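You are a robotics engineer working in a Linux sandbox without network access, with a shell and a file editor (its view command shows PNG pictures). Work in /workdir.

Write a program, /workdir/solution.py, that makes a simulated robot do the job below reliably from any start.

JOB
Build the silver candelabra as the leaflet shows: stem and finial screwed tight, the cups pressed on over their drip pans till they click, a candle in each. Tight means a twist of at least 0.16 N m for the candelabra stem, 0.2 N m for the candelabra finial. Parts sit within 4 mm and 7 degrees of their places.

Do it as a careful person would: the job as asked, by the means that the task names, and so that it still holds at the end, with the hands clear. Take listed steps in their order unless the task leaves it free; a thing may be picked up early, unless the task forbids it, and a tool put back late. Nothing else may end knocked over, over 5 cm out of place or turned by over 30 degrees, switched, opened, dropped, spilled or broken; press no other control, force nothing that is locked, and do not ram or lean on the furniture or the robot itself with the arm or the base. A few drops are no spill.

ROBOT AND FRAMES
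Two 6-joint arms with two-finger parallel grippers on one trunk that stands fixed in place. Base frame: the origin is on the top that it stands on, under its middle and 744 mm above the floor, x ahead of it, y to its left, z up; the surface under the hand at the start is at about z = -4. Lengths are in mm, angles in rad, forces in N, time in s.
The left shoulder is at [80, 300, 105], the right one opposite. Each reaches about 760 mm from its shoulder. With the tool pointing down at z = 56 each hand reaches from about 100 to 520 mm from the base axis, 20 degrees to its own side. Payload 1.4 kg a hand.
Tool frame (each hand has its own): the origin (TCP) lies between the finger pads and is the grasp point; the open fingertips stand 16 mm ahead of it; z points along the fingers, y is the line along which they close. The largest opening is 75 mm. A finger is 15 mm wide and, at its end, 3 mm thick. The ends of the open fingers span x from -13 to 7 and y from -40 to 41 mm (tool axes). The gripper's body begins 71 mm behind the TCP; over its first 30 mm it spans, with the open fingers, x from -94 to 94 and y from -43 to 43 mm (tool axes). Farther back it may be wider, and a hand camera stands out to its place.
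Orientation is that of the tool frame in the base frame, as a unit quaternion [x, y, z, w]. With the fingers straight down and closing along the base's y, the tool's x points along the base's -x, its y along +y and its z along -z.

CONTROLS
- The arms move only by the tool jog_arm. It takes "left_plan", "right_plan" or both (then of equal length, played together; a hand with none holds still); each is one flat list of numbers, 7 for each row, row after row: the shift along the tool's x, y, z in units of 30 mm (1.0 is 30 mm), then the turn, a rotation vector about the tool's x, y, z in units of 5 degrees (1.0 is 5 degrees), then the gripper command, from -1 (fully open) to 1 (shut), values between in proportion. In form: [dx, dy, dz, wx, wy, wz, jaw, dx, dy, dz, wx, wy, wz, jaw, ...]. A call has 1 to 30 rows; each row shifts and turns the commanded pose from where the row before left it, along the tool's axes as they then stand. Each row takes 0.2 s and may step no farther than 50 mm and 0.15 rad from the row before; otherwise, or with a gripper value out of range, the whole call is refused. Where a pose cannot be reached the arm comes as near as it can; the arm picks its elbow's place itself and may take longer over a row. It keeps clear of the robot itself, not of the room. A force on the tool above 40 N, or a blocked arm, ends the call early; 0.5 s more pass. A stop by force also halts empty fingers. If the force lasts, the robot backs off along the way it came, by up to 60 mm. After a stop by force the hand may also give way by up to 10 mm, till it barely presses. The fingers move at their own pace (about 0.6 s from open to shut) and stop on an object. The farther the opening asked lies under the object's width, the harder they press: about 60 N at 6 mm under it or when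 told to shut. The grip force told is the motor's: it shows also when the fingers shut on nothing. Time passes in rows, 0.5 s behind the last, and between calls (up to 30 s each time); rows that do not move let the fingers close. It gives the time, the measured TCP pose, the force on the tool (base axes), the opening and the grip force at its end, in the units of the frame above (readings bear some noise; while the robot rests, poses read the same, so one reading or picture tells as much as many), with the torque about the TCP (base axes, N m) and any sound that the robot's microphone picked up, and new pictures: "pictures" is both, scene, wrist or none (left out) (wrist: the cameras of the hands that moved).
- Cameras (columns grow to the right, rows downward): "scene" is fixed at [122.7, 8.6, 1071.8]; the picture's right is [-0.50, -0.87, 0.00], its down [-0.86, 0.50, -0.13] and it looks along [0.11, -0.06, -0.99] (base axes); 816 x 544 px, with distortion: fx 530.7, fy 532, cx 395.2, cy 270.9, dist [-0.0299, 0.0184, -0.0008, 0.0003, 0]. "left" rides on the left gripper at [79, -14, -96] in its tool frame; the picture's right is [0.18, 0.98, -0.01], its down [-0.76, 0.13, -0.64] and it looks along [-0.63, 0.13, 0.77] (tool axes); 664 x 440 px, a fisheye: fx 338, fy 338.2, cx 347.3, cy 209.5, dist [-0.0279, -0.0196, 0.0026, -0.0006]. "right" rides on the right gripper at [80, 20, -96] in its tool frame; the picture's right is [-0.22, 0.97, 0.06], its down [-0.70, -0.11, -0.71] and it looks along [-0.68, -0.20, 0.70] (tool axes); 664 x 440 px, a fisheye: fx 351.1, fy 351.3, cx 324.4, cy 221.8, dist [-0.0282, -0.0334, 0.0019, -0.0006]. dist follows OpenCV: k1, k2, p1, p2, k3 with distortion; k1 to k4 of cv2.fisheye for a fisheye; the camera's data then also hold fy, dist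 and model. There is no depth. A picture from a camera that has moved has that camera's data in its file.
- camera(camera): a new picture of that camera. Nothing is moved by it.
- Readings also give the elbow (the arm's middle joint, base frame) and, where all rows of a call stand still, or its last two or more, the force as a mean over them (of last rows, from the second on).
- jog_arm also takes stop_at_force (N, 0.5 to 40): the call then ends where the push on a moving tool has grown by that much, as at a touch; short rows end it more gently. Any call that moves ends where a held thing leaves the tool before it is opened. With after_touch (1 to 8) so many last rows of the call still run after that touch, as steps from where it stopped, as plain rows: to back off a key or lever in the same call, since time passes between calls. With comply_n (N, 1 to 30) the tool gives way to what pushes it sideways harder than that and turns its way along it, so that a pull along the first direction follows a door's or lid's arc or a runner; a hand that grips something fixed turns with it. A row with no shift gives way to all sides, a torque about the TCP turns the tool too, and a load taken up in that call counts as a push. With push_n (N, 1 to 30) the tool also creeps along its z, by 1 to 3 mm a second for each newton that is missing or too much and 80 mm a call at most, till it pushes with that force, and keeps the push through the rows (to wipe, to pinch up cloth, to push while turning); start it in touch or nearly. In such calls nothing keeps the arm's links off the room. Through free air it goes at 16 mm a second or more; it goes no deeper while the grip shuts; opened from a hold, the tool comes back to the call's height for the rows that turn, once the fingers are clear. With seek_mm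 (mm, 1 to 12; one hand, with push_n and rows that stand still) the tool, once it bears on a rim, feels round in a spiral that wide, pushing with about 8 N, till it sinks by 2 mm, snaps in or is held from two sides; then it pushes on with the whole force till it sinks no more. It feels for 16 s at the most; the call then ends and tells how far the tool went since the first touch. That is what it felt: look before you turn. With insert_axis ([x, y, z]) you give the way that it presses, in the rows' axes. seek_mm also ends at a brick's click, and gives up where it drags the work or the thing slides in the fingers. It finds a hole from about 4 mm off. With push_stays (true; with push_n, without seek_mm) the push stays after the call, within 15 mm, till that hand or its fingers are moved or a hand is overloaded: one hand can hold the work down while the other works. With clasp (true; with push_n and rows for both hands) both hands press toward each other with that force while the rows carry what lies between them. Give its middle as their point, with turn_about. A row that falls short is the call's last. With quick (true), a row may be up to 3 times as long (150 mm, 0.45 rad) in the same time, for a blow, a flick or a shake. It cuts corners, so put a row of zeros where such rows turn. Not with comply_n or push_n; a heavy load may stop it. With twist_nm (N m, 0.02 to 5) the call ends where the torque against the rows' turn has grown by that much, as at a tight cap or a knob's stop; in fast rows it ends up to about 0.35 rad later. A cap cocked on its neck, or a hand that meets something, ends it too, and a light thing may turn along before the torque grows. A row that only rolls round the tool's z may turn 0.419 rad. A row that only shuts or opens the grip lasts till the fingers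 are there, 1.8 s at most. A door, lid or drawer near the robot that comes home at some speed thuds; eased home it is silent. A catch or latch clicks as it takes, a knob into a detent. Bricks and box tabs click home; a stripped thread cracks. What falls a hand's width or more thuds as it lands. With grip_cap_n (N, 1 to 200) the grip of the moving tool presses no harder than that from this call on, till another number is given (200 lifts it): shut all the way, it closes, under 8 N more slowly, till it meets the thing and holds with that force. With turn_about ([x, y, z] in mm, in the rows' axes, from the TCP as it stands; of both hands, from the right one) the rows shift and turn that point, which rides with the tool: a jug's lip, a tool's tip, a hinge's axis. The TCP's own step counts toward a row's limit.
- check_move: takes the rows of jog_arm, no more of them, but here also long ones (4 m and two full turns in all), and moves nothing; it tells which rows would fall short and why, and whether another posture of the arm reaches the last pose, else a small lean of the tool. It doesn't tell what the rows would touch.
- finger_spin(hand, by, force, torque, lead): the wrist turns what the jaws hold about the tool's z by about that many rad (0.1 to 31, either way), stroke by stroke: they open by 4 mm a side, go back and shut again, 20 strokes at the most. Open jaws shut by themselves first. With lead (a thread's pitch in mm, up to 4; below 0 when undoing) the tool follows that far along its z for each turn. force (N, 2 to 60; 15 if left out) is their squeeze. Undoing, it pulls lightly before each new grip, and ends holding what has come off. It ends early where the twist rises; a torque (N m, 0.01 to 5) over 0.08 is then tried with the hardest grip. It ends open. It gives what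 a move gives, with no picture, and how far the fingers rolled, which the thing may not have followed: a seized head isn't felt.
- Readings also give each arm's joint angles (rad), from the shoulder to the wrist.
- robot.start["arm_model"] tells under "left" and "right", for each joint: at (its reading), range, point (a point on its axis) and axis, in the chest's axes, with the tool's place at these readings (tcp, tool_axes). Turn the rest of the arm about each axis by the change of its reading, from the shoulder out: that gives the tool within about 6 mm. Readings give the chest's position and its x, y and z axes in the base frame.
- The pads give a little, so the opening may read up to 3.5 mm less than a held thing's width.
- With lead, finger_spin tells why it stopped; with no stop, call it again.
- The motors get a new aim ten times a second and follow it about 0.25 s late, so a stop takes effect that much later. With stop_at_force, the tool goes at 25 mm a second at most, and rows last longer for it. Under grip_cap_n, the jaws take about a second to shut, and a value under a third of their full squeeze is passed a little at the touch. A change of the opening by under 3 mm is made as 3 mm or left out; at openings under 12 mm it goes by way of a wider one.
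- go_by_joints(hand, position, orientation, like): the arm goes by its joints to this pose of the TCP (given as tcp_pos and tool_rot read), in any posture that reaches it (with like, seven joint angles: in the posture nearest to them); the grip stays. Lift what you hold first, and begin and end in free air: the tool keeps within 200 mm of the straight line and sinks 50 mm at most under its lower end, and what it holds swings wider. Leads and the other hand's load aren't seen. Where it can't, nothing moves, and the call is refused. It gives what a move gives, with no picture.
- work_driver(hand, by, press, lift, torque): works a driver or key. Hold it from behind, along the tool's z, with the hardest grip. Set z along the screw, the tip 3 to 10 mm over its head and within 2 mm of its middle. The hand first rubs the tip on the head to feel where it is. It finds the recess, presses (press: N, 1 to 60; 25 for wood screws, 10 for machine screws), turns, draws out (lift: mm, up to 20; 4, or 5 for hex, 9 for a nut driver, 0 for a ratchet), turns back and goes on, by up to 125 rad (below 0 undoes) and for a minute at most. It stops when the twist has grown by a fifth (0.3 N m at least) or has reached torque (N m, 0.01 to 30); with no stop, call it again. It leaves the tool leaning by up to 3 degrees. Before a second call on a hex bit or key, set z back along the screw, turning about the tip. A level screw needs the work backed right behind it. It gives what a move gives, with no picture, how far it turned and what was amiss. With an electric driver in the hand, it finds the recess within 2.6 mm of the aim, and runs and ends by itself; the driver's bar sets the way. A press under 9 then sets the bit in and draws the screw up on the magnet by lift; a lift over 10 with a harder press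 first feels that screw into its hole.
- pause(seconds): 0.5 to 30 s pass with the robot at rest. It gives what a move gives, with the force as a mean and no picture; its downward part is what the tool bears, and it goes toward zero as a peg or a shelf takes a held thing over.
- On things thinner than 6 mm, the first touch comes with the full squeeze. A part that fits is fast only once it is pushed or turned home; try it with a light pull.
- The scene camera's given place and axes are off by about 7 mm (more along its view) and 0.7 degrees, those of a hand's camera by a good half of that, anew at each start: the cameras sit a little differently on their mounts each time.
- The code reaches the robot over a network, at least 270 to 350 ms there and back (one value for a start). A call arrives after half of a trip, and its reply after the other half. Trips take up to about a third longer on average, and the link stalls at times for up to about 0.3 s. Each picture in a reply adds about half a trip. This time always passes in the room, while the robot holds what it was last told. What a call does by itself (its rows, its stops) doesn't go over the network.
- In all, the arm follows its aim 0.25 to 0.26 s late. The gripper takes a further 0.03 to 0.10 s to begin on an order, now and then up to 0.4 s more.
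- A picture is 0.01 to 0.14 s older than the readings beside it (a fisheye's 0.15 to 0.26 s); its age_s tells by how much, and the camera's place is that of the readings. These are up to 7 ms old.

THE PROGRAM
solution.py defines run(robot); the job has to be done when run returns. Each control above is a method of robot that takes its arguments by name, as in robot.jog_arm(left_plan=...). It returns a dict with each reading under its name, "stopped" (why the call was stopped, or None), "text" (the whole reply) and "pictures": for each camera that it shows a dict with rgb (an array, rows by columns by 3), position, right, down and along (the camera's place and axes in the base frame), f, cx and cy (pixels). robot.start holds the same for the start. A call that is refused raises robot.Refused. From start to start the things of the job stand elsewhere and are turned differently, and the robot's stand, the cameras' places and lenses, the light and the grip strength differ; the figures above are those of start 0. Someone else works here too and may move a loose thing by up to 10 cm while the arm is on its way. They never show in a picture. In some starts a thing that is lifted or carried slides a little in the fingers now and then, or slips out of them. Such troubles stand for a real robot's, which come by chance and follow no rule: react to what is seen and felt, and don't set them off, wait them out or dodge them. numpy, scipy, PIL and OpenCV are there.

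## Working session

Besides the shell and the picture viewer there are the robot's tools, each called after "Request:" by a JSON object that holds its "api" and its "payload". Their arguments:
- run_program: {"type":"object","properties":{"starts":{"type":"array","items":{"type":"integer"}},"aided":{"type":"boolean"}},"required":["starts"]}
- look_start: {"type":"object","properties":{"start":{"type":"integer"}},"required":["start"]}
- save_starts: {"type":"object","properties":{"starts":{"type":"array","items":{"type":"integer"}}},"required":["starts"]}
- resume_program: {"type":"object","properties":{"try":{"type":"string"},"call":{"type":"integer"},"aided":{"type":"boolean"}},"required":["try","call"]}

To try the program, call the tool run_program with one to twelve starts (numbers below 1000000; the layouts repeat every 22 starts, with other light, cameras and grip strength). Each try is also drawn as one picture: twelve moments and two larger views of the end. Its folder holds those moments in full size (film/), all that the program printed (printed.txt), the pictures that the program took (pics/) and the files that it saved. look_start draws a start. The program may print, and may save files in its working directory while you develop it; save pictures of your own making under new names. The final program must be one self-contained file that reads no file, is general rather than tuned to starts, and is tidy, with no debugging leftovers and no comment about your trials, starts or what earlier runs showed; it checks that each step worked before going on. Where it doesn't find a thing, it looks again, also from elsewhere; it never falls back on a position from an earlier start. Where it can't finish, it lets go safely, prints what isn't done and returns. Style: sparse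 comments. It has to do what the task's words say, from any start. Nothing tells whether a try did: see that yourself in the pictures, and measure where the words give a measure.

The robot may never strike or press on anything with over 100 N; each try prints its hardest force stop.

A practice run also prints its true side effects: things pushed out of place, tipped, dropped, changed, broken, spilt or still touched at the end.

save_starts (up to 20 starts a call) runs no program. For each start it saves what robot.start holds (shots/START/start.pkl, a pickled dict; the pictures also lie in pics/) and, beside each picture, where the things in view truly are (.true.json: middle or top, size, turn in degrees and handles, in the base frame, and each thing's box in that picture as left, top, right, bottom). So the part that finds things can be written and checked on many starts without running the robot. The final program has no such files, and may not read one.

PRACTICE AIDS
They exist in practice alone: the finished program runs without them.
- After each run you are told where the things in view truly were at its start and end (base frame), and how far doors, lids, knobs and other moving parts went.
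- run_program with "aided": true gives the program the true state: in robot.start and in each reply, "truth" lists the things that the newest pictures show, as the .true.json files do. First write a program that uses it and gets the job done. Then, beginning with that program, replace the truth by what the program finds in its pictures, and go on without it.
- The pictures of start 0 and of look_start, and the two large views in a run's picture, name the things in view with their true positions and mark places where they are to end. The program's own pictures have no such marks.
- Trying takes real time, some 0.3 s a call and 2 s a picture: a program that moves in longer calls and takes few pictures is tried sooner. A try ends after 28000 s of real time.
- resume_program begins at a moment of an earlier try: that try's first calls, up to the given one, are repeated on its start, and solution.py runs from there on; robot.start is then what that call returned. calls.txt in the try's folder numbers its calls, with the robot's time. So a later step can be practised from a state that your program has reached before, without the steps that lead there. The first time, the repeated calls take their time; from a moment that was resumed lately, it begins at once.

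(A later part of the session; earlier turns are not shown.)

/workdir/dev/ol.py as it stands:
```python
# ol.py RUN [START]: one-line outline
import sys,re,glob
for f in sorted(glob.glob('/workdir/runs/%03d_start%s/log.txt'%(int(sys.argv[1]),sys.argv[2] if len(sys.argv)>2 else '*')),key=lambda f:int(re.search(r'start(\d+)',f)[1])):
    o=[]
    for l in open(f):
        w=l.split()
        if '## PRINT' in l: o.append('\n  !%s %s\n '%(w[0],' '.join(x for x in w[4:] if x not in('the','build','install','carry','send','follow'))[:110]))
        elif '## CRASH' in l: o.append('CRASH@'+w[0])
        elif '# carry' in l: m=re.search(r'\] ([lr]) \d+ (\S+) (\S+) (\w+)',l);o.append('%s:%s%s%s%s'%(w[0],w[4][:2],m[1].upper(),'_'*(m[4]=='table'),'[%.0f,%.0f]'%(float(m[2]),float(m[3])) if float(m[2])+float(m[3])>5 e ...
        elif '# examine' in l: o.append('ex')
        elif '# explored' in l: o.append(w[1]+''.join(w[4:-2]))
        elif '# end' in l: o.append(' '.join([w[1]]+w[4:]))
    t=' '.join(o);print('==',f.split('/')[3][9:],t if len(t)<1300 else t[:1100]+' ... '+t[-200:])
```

```bash
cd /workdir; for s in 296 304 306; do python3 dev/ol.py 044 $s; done
```

```text
== 296 t226{} 103:stR 271:huR 304:fiR 435:arL 471:arL 504:arR_ 523:arR 557:arL[2,6] 607:paR 641:paR 677:paR 712:paR 744:cuR 782:cuR 
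  !790 right arm stopped: row 6 (row 6: joint 4 at its end (1 is at shoulder); short by 4.0 mm and 0.0 rad) pick
  817:cuR 853:cuR_ 870:cuL 910:cuR_ 
  !929 right arm stopped: stopped in row 18 (right hand): arm was blocked (forearm on something outside); commanded p
  ex 1134:cuR[3,11] 
  !1158 other hand misses cup better_hand hand_over
  1185:cuR[1,10] 1246:caR 1280:caR 1313:caR 1345:caR 
  !1396 Not done: 1 cup.
  t3385 real 5309 busy 4364 cpu 463 mem 397
== 304 t224{} 103:stR 
  !199 right arm stopped: row 1 (row 1: arm can't take that pose from this posture; short by 0.0 mm and 0.052 rad) sc
  
  !230 right arm stopped: row 1 (row 1: arm can't take that pose from this posture; short by 0.0 mm and 0.052 rad) sc
  309:huR 341:fiL_ 363:fiR 508:arL 
  !536 arm sits badly in fingers insert check_hold
  562:arL 595:arL 633:arR 673:arR 705:paR 738:paR 772:paR 809:paR 843:cuR 886:cuR_ 903:cuR 941:cuR_ 960:cuL 
  !967 cup is gone pick take_hold
  979:cuL 
  !984 cup is gone pick take_hold
  996:cuL[3,2] 
  !1001 cup is gone pick take_hold
  ex 1022:cuR[3,2] 
  !1064 cup sits badly in fingers insert check_hold
  t2587 real 4017 busy 3128 cpu 403 mem 375
== 306 t327{} 127:stR 
  !229 right arm stopped: row 1 (row 1: arm can't take that pose from this posture; short by 0.0 mm and 0.07 rad) scr
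  ex 325:huR_ 342:huR 381:fiR 514:arR ex 
  !559 arm is gone examine
  568:arR_ 598:arR_ 632:arL[1,9] 687:arL[3,8] 
  !693 arm is gone pick take_hold
  715:arR_ 731:arR ex 771:arR[5,7] 
  !782 arm is gone pick take_hold
  ex 801:arR[12,7] 
  !810 right arm stopped: stopped in row 2 (right hand): force on tool passed its limit at 40 N (the readings are fro
  831:arR[11,7] 
  !837 arm is gone pick take_hold
  ex 857:arR[6,8] 
  !861 right arm stopped: stopped in row 9 (right hand): arm was blocked (upper arm on something outside); commanded 
  t2220 real 2912 busy 2222 cpu 306 mem 375
```

```bash
cd /workdir && cat src/80_joining.py
```

```text
# ---------------------------------------------------------------- putting parts together

# For each kind: where it sits on its host, how deep it goes in, how far above its place
# it comes to rest by itself, the height of its lower end, and whether that end is a peg.
JOINTS = {"stem": ((0, 0, 34), 13.5, 5.5, 0, False),
          "hub": ((0, 0, 85), 18.7, 0, 0, False),
          "finial": ((0, 0, 22), 12.5, 7.5, 0, False),
          "arm": ((SOCKET_RADIUS, 0, 22), 19.8, 0, -19.8, True),
          "pan": ((ARM_SPAN, 0, 23.5), 16.2, 0, 0, False),
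          "cup": ((ARM_SPAN, 0, 25.8), 13.9, 2, 0, False),
          "candle": ((0, 0, 20), 18, 0, 0, True)}
HOVER, PITCH, DROOP, HARDEST_PRESS = 22.0, 1.25, 2.2 * DEG, 32
TIGHT = {"stem": 0.16, "finial": 0.2}


class Seat:
    def __init__(self, kind, host, turn=0.0):
        place, self.depth, self.proud, end, self.peg = JOINTS[kind]
        self.kind, self.host, self.tip = kind, host, end * UP
        self.offset = frame(about(2, turn)) @ frame(p=place)
        self.catch = 9 if kind == "pan" else min(3.5, (self.depth - self.proud) / 2)

    @property
    def pose(self):
        return self.host.pose @ self.offset

    @property
    def mouth(self):
        return apply(self.pose, self.tip + self.depth * UP)

    @property
    def lift(self):
        """Where the part waits before it goes in; the arms keep away from the finial."""
        return self.pose[:3, :3] @ [8 * (self.kind == "arm"), 0, self.depth + HOVER + 12 * (self.kind == "hub")]

    def ghost(self):
        part = Part(self.kind, self.pose)
        part.seat, part.placed = self, True
        return part

    def miss(self, pose):
        """Where the part's lower end is, seen from where it belongs."""
        return apply(inv(self.pose) @ pose, self.tip) - self.tip

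    def holds(self, pose):
        miss, askew = self.miss(pose), tilt(inv(self.pose) @ pose)
        return norm(miss[:2]) < 3 and miss[2] < self.proud + 3 and askew < (6 + self.proud) * DEG

    def take(self, part):
        """Books the part as placed, in the nearest pose that it can have here."""
        own = inv(self.pose) @ part.pose
        if self.kind == "arm":
            own = frame(about(2, heading(apply(own, (ARM_SPAN, 0, 15)))) @ about(1, DROOP))
        else:
            own = frame(about(2, heading(own[:, 0])), np.clip(own[2, 3], 0, self.proud) * UP)
        part.placed, part.seat, part.pose = True, self, self.pose @ own


class Fitter(Hands):
    turned_back = 0.0

    def awkwardness(self, arm, seat, tools):
        """The cost of tool poses whose camera does not see the joint well, or that cannot press a cup home."""
        shape, tools = tools.shape[:-2], tools.reshape(-1, 4, 4)
        eyes, others = apply(tools, arm.mount[:3, 3]) + seat.depth * UP, [p for p in self.built() if p.top > seat.mouth[2] + 8]
        gap = self.room.sight(seat.mouth, eyes, [p for p in others if p is not seat.host and p.seat is not seat])
        cost = np.clip((6 - gap) / 3, 0, 3) + 3 * np.maximum(-unit(eyes - seat.mouth)[:, 2] - 0.1, 0)
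        for k, q in enumerate(arm.inverse(tools)) if seat.kind == "cup" else ():
            if play(q) > 0:
                aim = arm.aim_for(q, np.zeros(6), -HARDEST_PRESS * UP)
                unfit = not np.abs(arm.inverse(arm.forward(aim)) - aim).max() < 1e-3
                cost[k] += min(crowding(elbow_room(arm, aim[None], 27)[0]), 5) + 5 * unfit + 20 * max(-play(aim), 0) + 3 * norm((aim - q)[4:])
        return cost.reshape(shape)

    def anchor(self, views, seat, doubt=1.0, others=()):
        """Corrects where the views' hands are thought to be by where they see the seat. Returns the views that see it."""
        built = self.built()
        near = [p for p in built if p is seat.host or p.shape.distance(apply(inv(p.pose), [seat.mouth]))[0] < 20]
        groups = [[p, *self.resting_on(p)] for p in built if p.kind == "arm"]

        def match(views, group, free, centre, start=np.eye(4)):
            hiding = [*others, *(p.body for p in built if p not in group)]
            return fit(views, [p.body for p in group], start, free, hiding, centre, thin=1 + len(group) // 4)

        def align(view, group, shift, point, yaw=0.0):
            free = np.c_[freedom([shift, shift, shift / 2], 0.3, between(UP, unit(point - view.eye))), freedom(0, [0, 0, yaw])]
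            change, score = match([view], group, free, point)
            if score > 0.12:
                view.pose = shifted(view.pose, point - apply(change, point))
                view.arm.correct(point - apply(change, point))
            return score

        def swivel(group, starts):
            middle, free = group[0].pose[:3, 3], freedom(0.8, [0.4, 0.4, 2.5])
            tries = [match(views, group, free, middle, turned(np.eye(4), about(2, start * DEG), middle)) for start in starts]
            score, turn = max((score / (1 + abs(start) / 60), heading(change[:, 0])) for start, (change, score) in zip(starts, tries))
            return turned(np.eye(4), about(2, turn * (abs(turn) > DEG and score > 0.14)), middle)

        for view in views:
            align(view, built, 3 * doubt, np.r_[built[0].pose[:2, 3], seat.mouth[2]], 2.5 * bool(groups))
        if groups:
            self.shift_all(swivel(built, [0]))
        for group in groups:
            if seat.host in group:
                change = swivel(group, [0, -6, 6])
                for part in group:
                    part.pose = change @ part.pose
        return [view for view in views if align(view, near, 1.5, seat.mouth) > 0.14]

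    def shift_all(self, change):
        self.turned_back += heading(change[:, 0])
        for part in self.built():
            part.pose = change @ part.pose

    def refit(self, views, free):
        """Finds the whole candelabra again after it may have shifted."""
        built = self.built()
        change, score = fit(views, [p.body for p in built], np.eye(4), free, centre=built[0].pose[:3, 3])
        self.shift_all(change)
        return score

    def watch(self, arm, seat, watched):
        """Brings the other hand's camera to where it sees the joint from a new side."""
        helper, focus = arm.other, seat.mouth
        tool = seat.pose @ frame(p=seat.depth * UP) @ inv(arm.hold)
        own = unit(apply(tool, arm.mount[:3, 3]) - focus)
        seated = seat.pose @ inv(arm.hold)
        arm.next_postures = [q for q in arm.inverse(np.array([seated, seated @ BACK])) if play(q) > -0.5]

        def rate(eyes):
            way = unit(eyes - focus)
            stale = sum(np.maximum(0.7 - norm(way - old), 0) for old in watched)
            return norm(eyes - focus) / 150 + 4 * (way @ own) ** 4 + 4 * (way[:, 2] - 0.5) ** 2 + 3 * stale

        Q, eyes, cost = (a[:60] for a in self.room.viewpoints(helper, focus, rate))
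        if not len(Q):
            return None
        points = np.vstack([apply(tool @ arm.hold, arm.part.shape.sparse), apply(seat.host.pose, seat.host.shape.sparse)])
        weights = np.exp(-norm(points - focus) / 20)
        bodies = [*hand_bodies(tool, arm.opening), (Balls(*arm_balls(arm, arm.joints())), np.eye(4)),
                  *(p.body for p in self.built() if p is not seat.host)]
        hidden = [np.average(concealed(points, eye, bodies + hand_bodies(helper.forward(q), helper.opening), 3),
                             weights=weights) for q, eye in zip(Q, eyes)]
        for k in np.argsort(cost + 8 * np.array(hidden))[:3]:
            with contextlib.suppress(Blocked):
                self.move(helper, Q[k])
                watched.append(unit(eyes[k] - focus))
                return helper

    def gauge(self, arm, helper, seat, doubt=1.0):
        """Measures the held part against its seat."""
        views = [self.look(a) for a in (arm, helper) if a]
        seeing = self.anchor(views, seat, doubt, [(arm.part.shape, arm.pose() @ arm.hold)])
        if not seeing:
            raise Lost(seat.host, seat.host.centre)
        self.find_hold(arm, views if views[-1] in seeing else views[:1], doubt)

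    def engage(self, arm, helper, seat, tried):
        """Lands the part tilted a little short of the mouth and slides it till its edge catches."""
        def tool(aside, height, leaning):
            where = seat.tip + aside + (seat.depth + height) * UP
            lean = rotation(np.cross(UP, way) * (7 if seat.peg else -7) * DEG * leaning)
            return seat.pose @ frame(lean, where) @ frame(p=-seat.tip) @ inv(arm.hold)

        def tip():
            return apply(arm.hold, seat.tip)

        def here():
            return seat.miss(arm.pose() @ arm.hold) - seat.depth * UP

        def go(path, push):
            arm.follow(arm.towards(path, tip()), push, tip(), rest=1)

        ways = []
        for turn in (-45, 45, 0, -90, 90) if seat.kind == "arm" else range(0, 360, 45):
            way = about(2, turn * DEG)[:, 0]
            Q = arm.inverse(np.array([tool(-3 * way, 4, 1), tool(4 * way, -5, 1)]))
            cost = strain(Q).max()
            if cost < 99:
                cost += crowding(self.room.clearance(arm, Q, arm.opening, self.built()).min() - 0.5)
            ways.append((cost + sum((way @ old + 0.2) ** 2 for old in tried) + len(ways) / 100, way))
        way = min(ways, key=first)[1]
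        tried.append(way)

        short, push = -(2.2 + 0.3 * len(tried)), 1.3 + 0.5 * len(tried)
        for height in (24, 3.5) if seat.kind == "hub" and len(tried) == 1 else (3.5,):
            start = tool(short * way * (seat.kind != "hub"), height, 1)
            path = arm.line(start, 5, point=tip())
            arm.follow(path)
            arm.learn(path[-1])
            arm.trim(start, tip(), (2, 2, 2, 3, 3, 3), 2)
        self.gauge(arm, helper, seat, 0.6)
        arm.trim(tool(short * way, 3, 1), tip())
        self.report(arm, seat, "start")
        for depth in (2, 4, 6):
            go([tool(short * way, h, 1) for h in np.linspace(here()[2], -depth, 5)[1:]], [0, 0, 0.5, 1.2])
            if here()[2] < 0.7:
                break
        self.report(arm, seat, "landed")
        level = min(1 - depth, here()[2])
        for steps in (np.linspace(short, 1.5, 5), (2.5, 3.5), (4.5, 5.5), (6.5, 7.5)):
            if here()[2] < -max(seat.catch, 3.5) or here() @ way > 1 + len(tried) / 2:
                break
            go([tool(s * way, level, 1) for s in steps], push)
            self.report(arm, seat, "slid")
        aside, height = here() * [1, 1, 0], here()[2]
        aside *= min(1, 3 / norm(aside))
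        go([tool(aside + 2 * (1 - t) * way, height - 1 - 3 * t, 1 - t) for t in np.linspace(0, 1, 7)[1:]], push + 0.2)
        self.report(arm, seat, "upright")
        return here()[2] < -min(2.8, seat.catch) and norm(here()[:2]) < 9

    def sink(self, arm, seat, push):
        """Pushes the engaged part down, rocking it where it sticks. Returns how high it stays."""
        rocking, miss = 0, seat.miss(arm.pose() @ arm.hold)
        for _ in range(12):
            before = miss[2]
            step = np.clip(before - seat.proud + 1, 1, 3 if rocking else 7)
            self.rock(arm, seat.pose @ frame(p=miss), seat.tip, step, 2 * rocking, push + rocking)
            self.report(arm, seat, f"sink {rocking}")
            miss = seat.miss(arm.pose() @ arm.hold)
            rocking = 0 if miss[2] < before - 1.2 else rocking + 1
            if miss[2] < -4 or norm(miss[:2]) > 7 or rocking > 2 * (miss[2] > seat.proud + 1.5 and seat.kind != "pan"):
                break
        return miss[2]

    def clicked(self):
        """Tells if there has been a click since the last asking."""
        sounds = "".join(arm.sounds for arm in self.arms)
        for arm in self.arms:
            arm.sounds = ""
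        return "snap" in sounds or "click" in sounds

    def send_home(self, arm, helper, seat):
        """Pushes the engaged part down and tells if it is in."""
        for push in (3, 5):
            felt = self.sink(arm, seat, push)
            self.gauge(arm, helper, seat)
            self.report(arm, seat, "seen")
            miss, askew = seat.miss(arm.part.pose), tilt(inv(seat.pose) @ arm.part.pose)
            leeway, height = 5.5 if seat.peg else 6.5 if seat.kind == "cup" else 11, (felt + 2 * miss[2]) / 3
            if askew > 15 * DEG or norm(miss[:2]) > leeway or miss[2] < -leeway or height > seat.depth - seat.catch:
                return False
            if height < seat.proud + 2.5:
                break
        return height < (seat.depth + seat.proud) / 2

    def insert(self, arm, seat, expected):
        """Brings the held part to its seat, puts it in and lets go."""
        part, tried, watched = arm.part, [], []

        def check_hold(cost):
            if cost > min(expected + 4 + 3 * part.moves, 25):
                raise Failed(f"the {part.kind} sits badly in the fingers")

        arm.correct(-arm.correction)
        check_hold(self.turn_for(arm, seat.pose, seat.lift, functools.partial(self.awkwardness, arm, seat)))
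        self.reach(arm, shifted(seat.pose, seat.lift) @ inv(arm.hold))
        helper = self.watch(arm, seat, watched)
        self.clicked()
        self.gauge(arm, helper, seat)
        for _ in range(6):
            check_hold(hold_costs(self.room, arm, part, seat.pose, seat.lift, holds=inv(arm.hold)[None, None]).min() - 2)
            if self.engage(arm, helper, seat, tried) and self.send_home(arm, helper, seat):
                if part.kind != "cup":
                    break
                part.fast, helper = self.clicked() or self.press(arm, seat), None
                if part.fast or part.tries > 1:
                    break
            arm.follow(arm.line(shifted(arm.pose(), (seat.depth + 6 - seat.miss(arm.pose() @ arm.hold)[2]) * UP), 4), rest=0)
            if helper is None or len(tried) % 2 == 0:
                helper = self.watch(arm, seat, watched)
                self.gauge(arm, helper, seat)
        else:
            raise Failed(f"the {part.kind} does not go in")
        self.let_go(arm)
        self.check_seat(part, seat, [self.look(a) for a in (arm, helper) if a])

    def check_seat(self, part, seat, views):
        """Sees how the part has come to sit."""
        part.placed, part.pose = False, seat.pose @ frame(p=(not part.fast) * seat.proud * UP)
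        views = self.anchor(views, seat, 1, [part.body]) or views
        pose, score = fit(views, *part.body, freedom([0.7, 0.7, 3], [2.5, 2.5, 3]), self.neighbours(part), seat.tip)
        sight = unit(part.centre - views[0].eye) * (len(views) == 1)
        part.pose = shifted(pose, -np.clip((pose - part.pose)[:3, 3] @ sight, -2.5, 2.5) * sight)
        if score < 0.7 * PLAIN[part.kind]:
            raise Lost(part, part.centre)
        if not (part.fast or seat.holds(part.pose)):
            raise Failed(f"the {part.kind} does not sit right")
        seat.take(part)

    def grip_for_turning(self, part):
        """The arm, the grasp, the widest range of headings through which it can turn the part, and the one to come and go in."""
        grasps, options = GRASPS[part.kind], []
        for arm, k in itertools.product(self.arms, range(grasps.proper.sum())):
            turns, opening = heading(part.centre - arm.base) - np.arange(-180, 180, 5) * DEG, grasps.width[k] + 14
            tools = frame(about(2, turns), part.seat.pose[:3, 3] + 3 * UP) @ grasps.poses[k, 0]
            Q, away = arm.inverse(tools), arm.inverse(tools @ BACK)
            good = strain(Q) < 0.6
            if good.any():
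                good[good] = self.room.clearance(arm, Q[good], opening) > 1
            for run, in ndimage.find_objects(ndimage.label(good)[0]):
                span = np.arange(run.start, run.stop)[max(0, (run.stop - run.start - 36) // 2):][:36]
                doors = span[strain(away[span]) < 3]
                if len(span) > 5 and len(doors):
                    cost = strain(away[doors]) + crowding(self.room.clearance(arm, away[doors], opening)) + abs(doors - span.mean()) / 20
                    worth = len(span) - 4 * grasps.cost[k] - 3 * cost.min() - 6 * part.tries * self.room.rng.random()
                    options.append((worth, arm, k, turns[span[:-1]], turns[doors[cost.argmin()]]))
        part.tries += 1
        if not options:
            raise Stuck(f"no hand can turn the {part.kind}")
        return max(options, key=first)[1:]

    def approach(self, arm, tool, seat):
        """Brings the empty hand to a pose near the seat, and finds the seat from there."""
        self.park(arm.other)
        self.reach(arm, tool)
        if not self.anchor([self.look(arm)], seat):
            raise Lost(seat.host, seat.host.centre)

    def screw(self, part):
        """Turns the part stroke by stroke till it is snug, then slowly till the twist is enough."""
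        arm, k, turns, door = self.grip_for_turning(part)
        grasps, seat, half = GRASPS[part.kind], part.seat, len(turns) // 2
        height, now, snug, twists = np.clip(seat.miss(part.pose)[2], 0, 8), door, False, []

        def tool(turn):
            return frame(about(2, turn), seat.pose[:3, 3] + height * UP) @ grasps.poses[k, 0]

        def swing(start, end, push=0.0, rest=0, **options):
            arm.follow(arm.rows_through(arm.inverse(tool(np.linspace(start, end, 14)))), push, rest=rest, **options)

        arm.jaw = grasps.width[k] + 14
        self.approach(arm, tool(now) @ BACK, seat)
        arm.follow(arm.line(tool(now), 10), rest=0)
        for _ in range(int(10 * 2 * np.pi / np.ptp(turns)) + 5):
            stroke = turns[max(0, half - 4):half + 5] if snug else turns
            swing(now, stroke[0])
            arm.settle()
            arm.grip(0, 200)
            if abs(arm.opening - grasps.width[k]) > 4:
                self.let_go(arm, grasps.width[k] + 20)
                raise Lost(part, part.centre)
            if snug:
                felt = [0]
                for start, end in zip(stroke, stroke[1:]):
                    if np.mean(felt[-2:]) < 0.42:
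                        swing(start, end, rest=1)
                        felt.append(arm.torque[2])
                twists.append(np.max(np.add(felt[1:], felt[:-1])) / 2)
                snug = twists[-1] > 0.15
                self.report(arm, seat, f"felt {felt}")
            else:
                try:
                    swing(turns[0], turns[-1], 1.5, twist_nm=min(0.22 + 0.04 * len(twists), 0.34))
                    snug = arm.torque[2] > 0.25
                except Blocked:
                    snug = "torque" in (arm.reply["stopped"] or "")
            now = turns[np.argmin(norm(arm.inverse(tool(turns)) - arm.joints()))]
            self.report(arm, seat, f"stroke {(stroke[0] - now) / DEG:.0f}")
            height = max(0, height - (stroke[0] - now) / (2 * np.pi) * PITCH) * (not snug)
            arm.grip(grasps.width[k] + 14)
            if not arm.aim_known:
                arm.settle()
            part.fast = bool(twists) and twists[-1] > max(TIGHT[part.kind] + 0.06, 0.44 - 0.06 * len(twists))
            if part.fast:
                break
        swing(now, door)
        arm.follow(arm.line(tool(door) @ BACK, 10))
        part.pose, view = seat.pose, self.look(arm)
        self.refit([view], freedom([3, 3, 0], [0, 0, 10 * (part.kind == "finial")]))
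        self.check_seat(part, seat, [view])
        part.fast &= seat.miss(part.pose)[2] < 0.6 * seat.proud
        if not part.fast:
            raise Failed(f"the {part.kind} is not tight")
        part.pose, self.turned_back = seat.pose, 0.0

    def drag(self, site):
        """Slides the foot over the table by its stem."""
        (foot, stem), options = self.built(), []
        shift = (site - foot.centre) * [1, 1, 0]
        for arm in self.arms:
            cost = sum(hold_costs(self.room, arm, stem, shifted(stem.pose, t * shift), 50 * unit(shift), GRASPS["stem"].proper)
                       for t in (0, 0.5, 1))
            options.append((cost.min(), arm, np.unravel_index(cost.argmin(), cost.shape)))
        cost, arm, grasp = min(options, key=first)
        if cost == np.inf:
            raise Failed("no hand can shift the foot")
        self.take_hold(arm, stem, grasp)
        start, stem.fast = arm.pose(), False
        with contextlib.suppress(Failed):
            self.haul(arm, shift)
        self.shift_all(frame(p=difference(start, arm.pose())[:3] * [1, 1, 0]))
        self.let_go(arm, arm.width + 30)

    def press(self, arm, seat):
        """Pushes the held cup down ever harder. Tells if it clicked."""
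        self.park(arm.other)
        pose, force, done = seat.pose @ frame(p=seat.miss(arm.pose() @ arm.hold)), 4, False
        arm.part.tries += 1
        try:
            while not done and force < HARDEST_PRESS and arm.opening > arm.width - 3:
                self.rock(arm, pose @ frame(p=(0.08 * force, 0, -0.17 * force)), seat.tip, 1, 2 * (force > 10), (force, force + 4))
                force, done = force + 4, self.clicked()
                self.report(arm, seat, f"press {force}")
            self.rock(arm, pose, seat.tip, 0, 0, (force, force / 2))
            self.rock(arm, pose, seat.tip, 0, 0, (force / 2, 1))
        except Blocked:
            arm.settle()
        return done or self.clicked()

    def press_again(self, cup):
        grasps, seat, options = GRASPS["cup"], cup.seat, []
        for arm in self.arms:
            cost = hold_costs(self.room, arm, cup, cup.pose, 0 * UP, grasps.proper)
            cost += self.awkwardness(arm, seat, cup.pose @ grasps.poses[grasps.proper]) + cup.tries * self.room.rng.random(cost.shape)
            options.append((cost.min(), arm, np.unravel_index(cost.argmin(), cost.shape)))
        cost, arm, grasp = min(options, key=first)
        if cost == np.inf:
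            raise Stuck("no hand can press the cup")
        self.take_hold(arm, cup, grasp)
        cup.fast = self.press(arm, seat)
        self.let_go(arm)
        self.check_seat(cup, seat, [self.look(arm)])
```

```bash
cd /workdir && cat src/40_robot.py; cat dev/lg.sh
```

```text
# ---------------------------------------------------------------- moving a soft arm

STIFFNESS = np.array([80, 80, 80, 10, 10, 10]) * 1000.0
FRICTION = np.array([0.33, 1.0, 0.9, 0.75, 0.7, 0.55]) * DEG
SLACK = np.array([0.16, 0.05, 0.05, 0.09, 0.15, 0.23]) * DEG
FLEX = np.array([0, 0.06, 0, 0.5, 0.3, 0]) * DEG / 1000
SCATTER = np.array([0.08, 0.25, 0.25, 0.2, 0.2, 0.15]) * DEG
SUBSETS = np.array(list(itertools.product((0, 1), repeat=6)))
HAND_WEIGHT, HAND_CENTRE = 10.8, (-31, 0, -112)


class Arm(Chain):
    """Paths are given in true joint angles; the aim is set ahead of them by friction and load."""

    def __init__(self, name, robot):
        super().__init__(name)
        self.robot, self.other, self.cast = robot, None, np.zeros(3, np.float32)
        self.part, self.hold, self.width, self.next_postures, self.sounds = None, None, 0.0, [], ""
        self.read(robot.start)
        self.aim, self.drive, self.bias, self.aim_known = self.reading.copy(), np.zeros(6), np.zeros((2, 6)), True
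        self.offset, self.flex, self.jaw, self.grip_cap = np.zeros(6), FLEX, 75.0, 200
        self.correction = np.zeros(3)
        self.mount = inv(self.forward(self.reading)) @ View(robot.start["pictures"][name]).pose

    def read(self, reply):
        self.reply = reply
        self.reading = np.delete(reply[self.name + "_joint angles"], 2)
        self.opening = reply[self.name + "_opening"]
        self.force = np.array(reply.get(self.name + "_mean force", reply[self.name + "_ft_force"]))
        self.torque = np.array(reply[self.name + "_ft_torque"])
        self.sounds += str(reply.get("heard") or "")

    def correct(self, error):
        """Takes the hand to be that much off where the joints put it, while it stays about here."""
        self.root, self.correction = shifted(self.root, error), self.correction + error

    def check_hold(self):
        if self.part is not None and self.opening < max(0.4 * self.width, self.width - 17):
            part, self.part = self.part, None
            raise Lost(part, self.pose()[:3, 3])

    def load(self, q):
        if self.part is None:
            return np.zeros(6)
        return -self.part.weight * self.jacobian(q, apply(self.hold, self.part.balance))[:, 2]

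    def bend(self, q):
        return self.flex * (self.load(q) - HAND_WEIGHT * self.jacobian(q, HAND_CENTRE)[:, 2])

    def joints(self):
        wound = np.clip((self.aim - self.reading) / (0.5 * DEG), -1, 1)
        return self.reading + self.offset + self.bend(self.reading) - SLACK * wound

    def pose(self):
        return self.forward(self.joints())

    def aim_for(self, q, drive, force=(0, 0, 0), point=(0, 0, 0)):
        lead = self.jacobian(q, point)[:, :3] @ force * (1 / STIFFNESS + FLEX) - self.load(q) / STIFFNESS
        lead += drive * FRICTION + ((1 - drive) * self.bias[0] + (1 + drive) * self.bias[1]) / 2
        return q - self.offset - self.bend(q) + lead + SLACK * np.clip(lead / (0.5 * DEG), -1, 1)

    def send(self, aims, rest=2, **options):
        """Plays the aims, one row each unless the step is too long for that."""
        path = [self.aim]
        for aim in np.clip(np.reshape(aims, (-1, 6)), LOW - 0.01, HIGH + 0.01):
            if not np.abs(self.inverse(self.forward(aim)) - aim).max() < 1e-3:
                raise Blocked("the pose is out of reach")
            step = inv(self.forward(path[-1])) @ self.forward(aim)
            count = int(max(norm(step[:3, 3]) / 46, norm(rotvec(step[:3, :3])) / 0.138)) + 1
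            path += list(np.linspace(path[-1], aim, count + 1)[1:])
        path = np.array(path + path[-1:] * rest)
        T = self.forward(path)
        steps = inv(T[:-1]) @ T[1:]
        rows = columns(steps[:, :3, 3] / 30, rotvec(steps[:, :3, :3]) / (5 * DEG), [1 - self.jaw / 37.5]).round(9)
        for start in range(0, len(rows), 30):
            last = min(start + 30, len(rows))
            plan = {self.name + "_plan": rows[start:last].ravel().tolist()}
            self.read(self.robot.jog_arm(**plan, **(options if last == len(rows) else {})))
            self.aim = path[last]
            trouble = self.reply["stopped"] or next((v for k, v in self.reply.items() if "out of reach" in k), None)
            if trouble:
                self.aim, self.drive, self.aim_known = self.reading.copy(), np.zeros(6), False
                if "held thing" in trouble:
                    self.read(self.robot.pause(seconds=1.5))
            self.check_hold()
            if trouble:
                raise Blocked(f"the {self.name} arm stopped: {trouble}")

    def follow(self, path, push=0.0, point=(0, 0, 0), rest=2, way=-UP, **options):
        if play(np.asarray(path) - self.offset).min() < -0.1:
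            raise Blocked("the path is out of reach")
        aims = []
        for before, q, force in zip([self.joints(), *path], path, np.broadcast_to(push, len(path))):
            self.drive = np.clip(self.drive + (q - before) / (0.1 * DEG), -1, 1)
            aims.append(self.aim_for(q, self.drive, force * way, point))
        self.send(aims, rest, **options)

    def towards(self, poses, point=(0, 0, 0)):
        """Joint path through the poses; where a joint is at its end, the tool leans about its point instead."""
        path, scale = [self.joints()], np.array([1, 1, 1, 25, 25, 25])
        low, high = np.maximum(LOW + self.offset + 0.02, [-9, -9, 0.3, -9, -9, -9]), HIGH + self.offset - 0.02
        for goal, q in zip(poses, self.inverse(np.array(poses))):
            if not np.all((low < q) & (q < high)):
                q = path[-1]
                for _ in range(4):
                    error = difference(self.forward(q), goal, point) * scale
                    rates = np.vstack([(self.jacobian(q, point) * scale).T, 5 * np.eye(6)])
                    q = q + lsq_linear(rates, np.r_[error, 0 * q], (low - q, high - q)).x
            path.append(q)
        return path[1:]

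    def line(self, goal, pace=12.0, start=None, point=(0, 0, 0)):
        """Joint path along a straight line, in rows of about that many mm."""
        start = self.pose() if start is None else start
        shift, turn = norm(difference(start, goal).reshape(2, 3))
        return self.towards(straight(start, goal, int(max(shift, 200 * turn) / pace) + 1), point)

    def rows_through(self, corners):
        """A joint path through the corners, cut into rows that slow down at both ends."""
        if not np.isfinite(corners).all():
            raise Blocked("the path is out of reach")
        Q = np.vstack([corners[:1]] + [np.linspace(a, b, 30)[1:] for a, b in zip(corners, corners[1:])])
        T = self.forward(Q)
        steps = inv(T[:-1]) @ T[1:]
        length = np.max([norm(steps[:, :3, 3]) / 40, norm(rotvec(steps[:, :3, :3])) / 0.125,
                         np.abs(np.diff(Q, axis=0)).max(1) / 0.16], axis=0)
        s = np.r_[0, np.cumsum(length + 1e-9)]
        pace = np.r_[0.5, np.ones(int(s[-1])), 0.6, 0.25]
        at = np.cumsum(pace) / pace.sum() * s[-1]
        return list(np.stack([np.interp(at, s, q) for q in Q.T], 1))

    def learn(self, wanted, stuck=False):
        """After a move through free air, adapts the lead of each joint in the direction it went."""
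        change = 0.6 * (wanted - self.joints()) + 0.3 * DEG * self.drive * stuck
        self.bias = np.clip(self.bias + change * [self.drive < -0.9, self.drive > 0.9], -1.5 * DEG, 1.5 * DEG)

    def trim(self, goal, point=(0, 0, 0), tolerance=(1, 1, 2, 2, 2, 2.5), tries=5):
        """Brings a point of the tool within so many mm and degrees, moving as few joints as will do."""
        scale = np.array(tolerance) * [1, 1, 1, DEG, DEG, DEG]
        goal = self.forward(self.towards([goal], point)[0])
        for _ in range(tries):
            q, error = self.joints(), difference(self.pose(), goal, point) / scale
            parts = self.jacobian(q, point) / scale * SUBSETS[..., None]
            steps = np.linalg.solve(parts @ parts.swapaxes(1, 2) + 30 * np.eye(6), (parts @ error)[..., None])
            misses = norm((steps * parts).sum(1) - error) ** 2 + ((SCATTER[:, None] * parts) ** 2).sum((1, 2))
            step = steps[misses.argmin(), :, 0]
            if norm(error) < 1 or not step.any():
                return
            self.drive, before = np.where(step == 0, 0.4 * self.drive, np.sign(step)), self.reading
            self.send([self.aim_for(q + step, self.drive)], rest=2)
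            self.learn(q + step, np.abs(self.reading - before) < 0.03 * DEG)

    def back_out(self, path):
        """Goes some rows back along a path on which it has been stopped."""
        gone = path[:norm(np.array(path) - self.joints()).argmin()]
        self.settle()
        if gone:
            self.follow(gone[:-6:-1])

    def relax(self):
        self.drive = np.zeros(6)
        self.send([self.aim_for(self.joints(), self.drive)], 1)

    def grip(self, opening, force=None, rest=1):
        self.jaw = float(np.clip(opening, 0, 75))
        options = {} if force in (None, self.grip_cap) else {"grip_cap_n": force}
        self.grip_cap = force or self.grip_cap
        self.send([], rest, **options)

    def settle(self):
        """Rows are relative and their sum drifts; this tells the arm its aim outright."""
        T = inv(self.root) @ self.forward(self.aim)
        try:
            self.read(self.robot.go_by_joints(
                hand=self.name, position=T[:3, 3].tolist(), like=np.insert(self.aim, 2, 0).tolist(),
                orientation=Rotation.from_matrix(T[:3, :3]).as_quat().tolist()))
            self.aim_known = True
        except self.robot.Refused:
            self.send([], 2)
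# lg.sh RUN START FROM TO [grep -v pattern]
awk -v a=$3 -v b=$4 '$1>=a && $1<=b' /workdir/runs/$(printf %03d $1)_start$2*/log.txt | sed -E 's/ t[0-9]+ +/ /; s/ +/ /g; s/\[ /[/g; s/ \]/]/g; s/\.([] ])/\1/g; s/candelabra //; s/\.0,/,/g' | grep -Ev "${5:-zzz}" | cut -c1-130
```

```bash
cd /workdir && sh dev/lg.sh 44 296 905 1245 | head -90; grep -h "forearm" runs/044_start296/printed.txt | cut -c1-400
```

```text
910 match l host14 0.25 [1.2 -0.2 1.5] [-0.2 0 -0.7]
910 match l host14 0.25 [-0.3 -0.5 0.2] [-0.2 0.1 -0.8]
910 match l host2 0.27 [-0 -0 0.1] [-0.3 0.1 -1]
910 match l host2 0.27 [-0.1 -0.2 0.1] [-0.3 0.1 4.9]
910 match l host2 0.27 [-0 -0.3 -0.2] [-0.3 0.2 -6.9]
910 match l host2 0.26 [0.1 -0.2 -0.2] [-0.1 -0 -0.1]
910 check_seat l cup 0.33 [0.5 0.8 1.2] [-2.7 0.1 0.1]
910 # seated cup [0 0 0.7] 0.0 True
910 # carry cup [425 -517 5] r 49 1.0 0.0 table [416 -47 2] lean 99
916 take_hold r cup 0.26 [-1.7 1.9 2.6] [0.2 1.5 2.1]
922 hold r cup 0.38 [-0.7 0.6 -0.1] [-0.6 -1.9 -0.6]
922 picked 26.4
925 hold r cup 0.37 [-1.4 0.8 -6.9] [2.4 39.1 6.9]
929 !! {'stopped': 'stopped in row 18 (right hand): the arm was blocked (forearm on something outside); the commanded pose is now 
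929 ## PRINT the right arm stopped: stopped in row 18 (right hand): the arm was blocked (forearm on something outside); the comman
929 # recover
934 hold r cup 0.43 [-2.8 -0.3 5.8] [-3.4 -38.9 -4.3]
952 peek [119.3 -123.8 7.8] [943, 949, 952]
952 search | cup[336 -281]0.7 cup[110 -142]0.7
960 peek [336.5 -281.2 7.8] [957, 960]
960 search |
966 peek [110.2 -142 7.8] [963, 966]
966 search cup[111 -142]1.1 |
980 peek [279.8 -119.9 142.1] [972, 975, 980]
980 refit llr host15 0.04 [0.1 2.7 -0] [0 0 1.2]
993 peek [277.7 -123.4 16.5] [985, 988, 993]
993 search foo[260 -65]1.1 |
993 refit llrllr host15 0.24 [-17.8 10 -0.1] [0 0 11.7]
993 shows llrllr pan 0.29 [0.2 -0.2 -0.3] [0.7 -0.4 -0.2]
993 shows llrllr pan 0.35 [-0.6 0.7 0.4] [0.2 0.2 0.2]
993 shows llrllr pan 0.34 [-0.3 0.7 -1.1] [-0.6 1.4 -0.6]
993 shows llrllr pan 0.37 [-0.1 -1 -0.2] [0.2 0.7 -0.3]
993 shows llrllr hub 0.26 [0 0.1 -0.2] [-0.9 -0.6 -0.4]
993 shows llrllr stem 0.21 [-0.3 -0.3 0.2] [-0.2 -1.4 -0.1]
993 shows llrllr arm 0.26 [-0.6 0.3 1.3] [0.4 -0.7 -0.2]
993 shows llrllr arm 0.22 [0.1 -0 -0.5] [-0.2 -1.7 1]
993 shows llrllr arm 0.30 [-0.2 0.2 0.6] [-0.4 0.2 0]
993 shows llrllr arm 0.25 [-0.3 0.5 0.8] [0.4 -0.3 0.5]
993 shows llrllr finial 0.23 [0 -0 -0.4] [0.2 -0.1 -0.4]
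993 shows llrllr cup 0.25 [0.5 -0.8 0.4] [-1.4 0.2 -0.3]
993 shows llrllr cup 0.05 [0.9 -0.8 1.2] [-1 -0.1 0.1]
1006 peek [169.5 -28.6 170.8] [998, 1001, 1006]
1006 match l host15 0.22 [0.5 -0.7 -0.1] [-0.2 -0 0]
1006 match l host15 0.23 [-0 -0 0.1] [-0.2 -0.2 0.1]
1006 match r host15 0.28 [-0.2 0.1 -0.4] [-0.2 -0 0.1]
1006 match llr host15 0.25 [0.2 -0.4 -0] [-0.1 -0.1 0.1]
1006 match llr host3 0.23 [-0.7 -0.3 0.2] [-0.3 -0.2 -0.8]
1006 match llr host3 0.24 [-0.9 -0.9 0.3] [-0.2 -0.3 4.6]
1006 match llr host3 0.23 [-0.5 0.4 0] [-0.2 -0.1 -6.1]
1006 match l host3 0.22 [-1.6 0.8 -1] [-0.1 0 -0.3]
1006 match l host3 0.21 [-0.3 0.1 -0.5] [-0.2 -0 -0.3]
1006 match r host3 0.27 [-0.3 0.7 -0.3] [0.1 -0.1 0.1]
1006 shows llr cup 0.07 [-1.5 -0.2 -2.4] [-0 0.6 0.1]
1006 shows llrllr cup 0.23 [-0.4 0.3 0.3] [0.3 0.1 0.8]
1006 look_into cup [222.9 -154.6 170.4] cup [110.5 -142.2 5.1] 1.113123684904844
1017 peek [222.9 -154.6 170.4] [1009, 1012, 1017]
1017 match r host14 0.27 [-0.2 0.1 1] [-0.2 -0 -0.1]
1017 match r host14 0.28 [0.1 -0.6 -0.6] [-0.3 -0.1 0.2]
1017 match l host14 0.26 [0.2 0.2 0.2] [-0.2 0 -0.1]
1017 match rrl host14 0.27 [0.2 -0.4 -0] [-0.2 -0.1 0]
1017 match rrl host2 0.22 [-0 -0.3 0.3] [-0.1 -0.1 0.1]
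1017 match rrl host2 0.22 [0.7 -0.4 0.5] [-0.1 -0 5.3]
1017 match rrl host2 0.22 [-0.3 -0.2 0.3] [-0.2 -0.3 -5.6]
1017 match r host2 0.21 [0.5 -0.1 -0.4] [0 0 0]
1017 match r host2 0.23 [0 0.3 0.5] [0.1 0 0.1]
1017 match l host2 0.24 [0.1 -0.5 -0.1] [-0.2 -0 0]
1017 look_into cup [222.9 -154.6 170.4] cup [110.5 -142.2 5.1] 1.113123684904844
1020 take_hold l cup 0.34 [-0.6 2.3 2.3] [-1 -0.9 -0.9]
1025 press 8 [1 1.4 -2.4] tilt [0.7 0.4 -0.9] F [-0.9 -1.8 8.7] o 25.5
1026 press 12 [1.1 1.2 -5] tilt [0.6 0.8 -0.9] F [-0.7 -2.4 10.6] o 25.5
1027 press 16 [1.3 -0.4 -6.3] tilt [0.7 1.1 -1.2] F [0.7 -3.2 15.9] o 24.9
1028 press 20 [0 -0.9 -10.4] tilt [0.2 1.8 -1.1] F [0 -3.9 18.8] o 24.6
1029 press 24 [0.8 -1.6 -12.4] tilt [0.1 1.9 -1.2] F [-0.8 -4.3 22.1] o 24.6
1030 press 28 [1.2 -2 -18.1] tilt [-0.2 2.4 -1.2] F [1.1 -4.7 25.5] o 24.6
1031 press 32 [1.5 -3.1 -20.1] tilt [-0.5 2.6 -1.1] F [0.2 -5.1 28.8] o 24.6
1037 T candle cup [223, -156, 175.0] yaw 136.0 tilt 3 d [0.2 -1.2 -0.5]
1037 match l host14 0.26 [1.1 -2.6 -1.1] [-0 0.3 0.4]
1037 match l host14 0.26 [-0.8 -0.1 -0.2] [-0 0.3 0.4]
1037 match l host2 0.28 [-0.1 -0.3 0.1] [0.4 0.4 0.8]
1037 match l host2 0.28 [-0 -0.1 0.2] [0.5 0.6 6.5]
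1037 match l host2 0.28 [-0.1 0 0.3] [0.4 0.4 -5.3]
1037 match l host2 0.28 [0.7 -0.1 0.3] [0.2 0.4 0.3]
1037 check_seat l cup 0.29 [0.3 0.3 -0.9] [-0.6 0.9 0.8]
1037 # seated cup [-0 0 1.2] 0.0 False
1040 take_hold l cup 0.35 [2.5 -0.5 1.6] [-1.7 1.1 0.1]
1043 press 8 [3.2 -2.3 -2.8] tilt [-0 0.1 -0.6] F [-0.1 1.3 7.1] o 24.6
1044 press 12 [1.9 -1.6 -4.7] tilt [-0.2 0.7 -0.8] F [-0.6 -0.2 11.4] o 24.6
1045 press 16 [1.7 -2.9 -5.9] tilt [0.3 1.1 -0.7] F [-0.9 -3.8 16.4] o 24.6
1046 press 20 [0.8 -4.1 -10.7] tilt [-0.5 1.7 -0.9] F [-1.2 -3.5 19.7] o 24.6
1047 press 24 [1.4 -4.6 -11.3] tilt [-0.1 1.6 -1.1] F [0.3 -4 22.1] o 24.6
```

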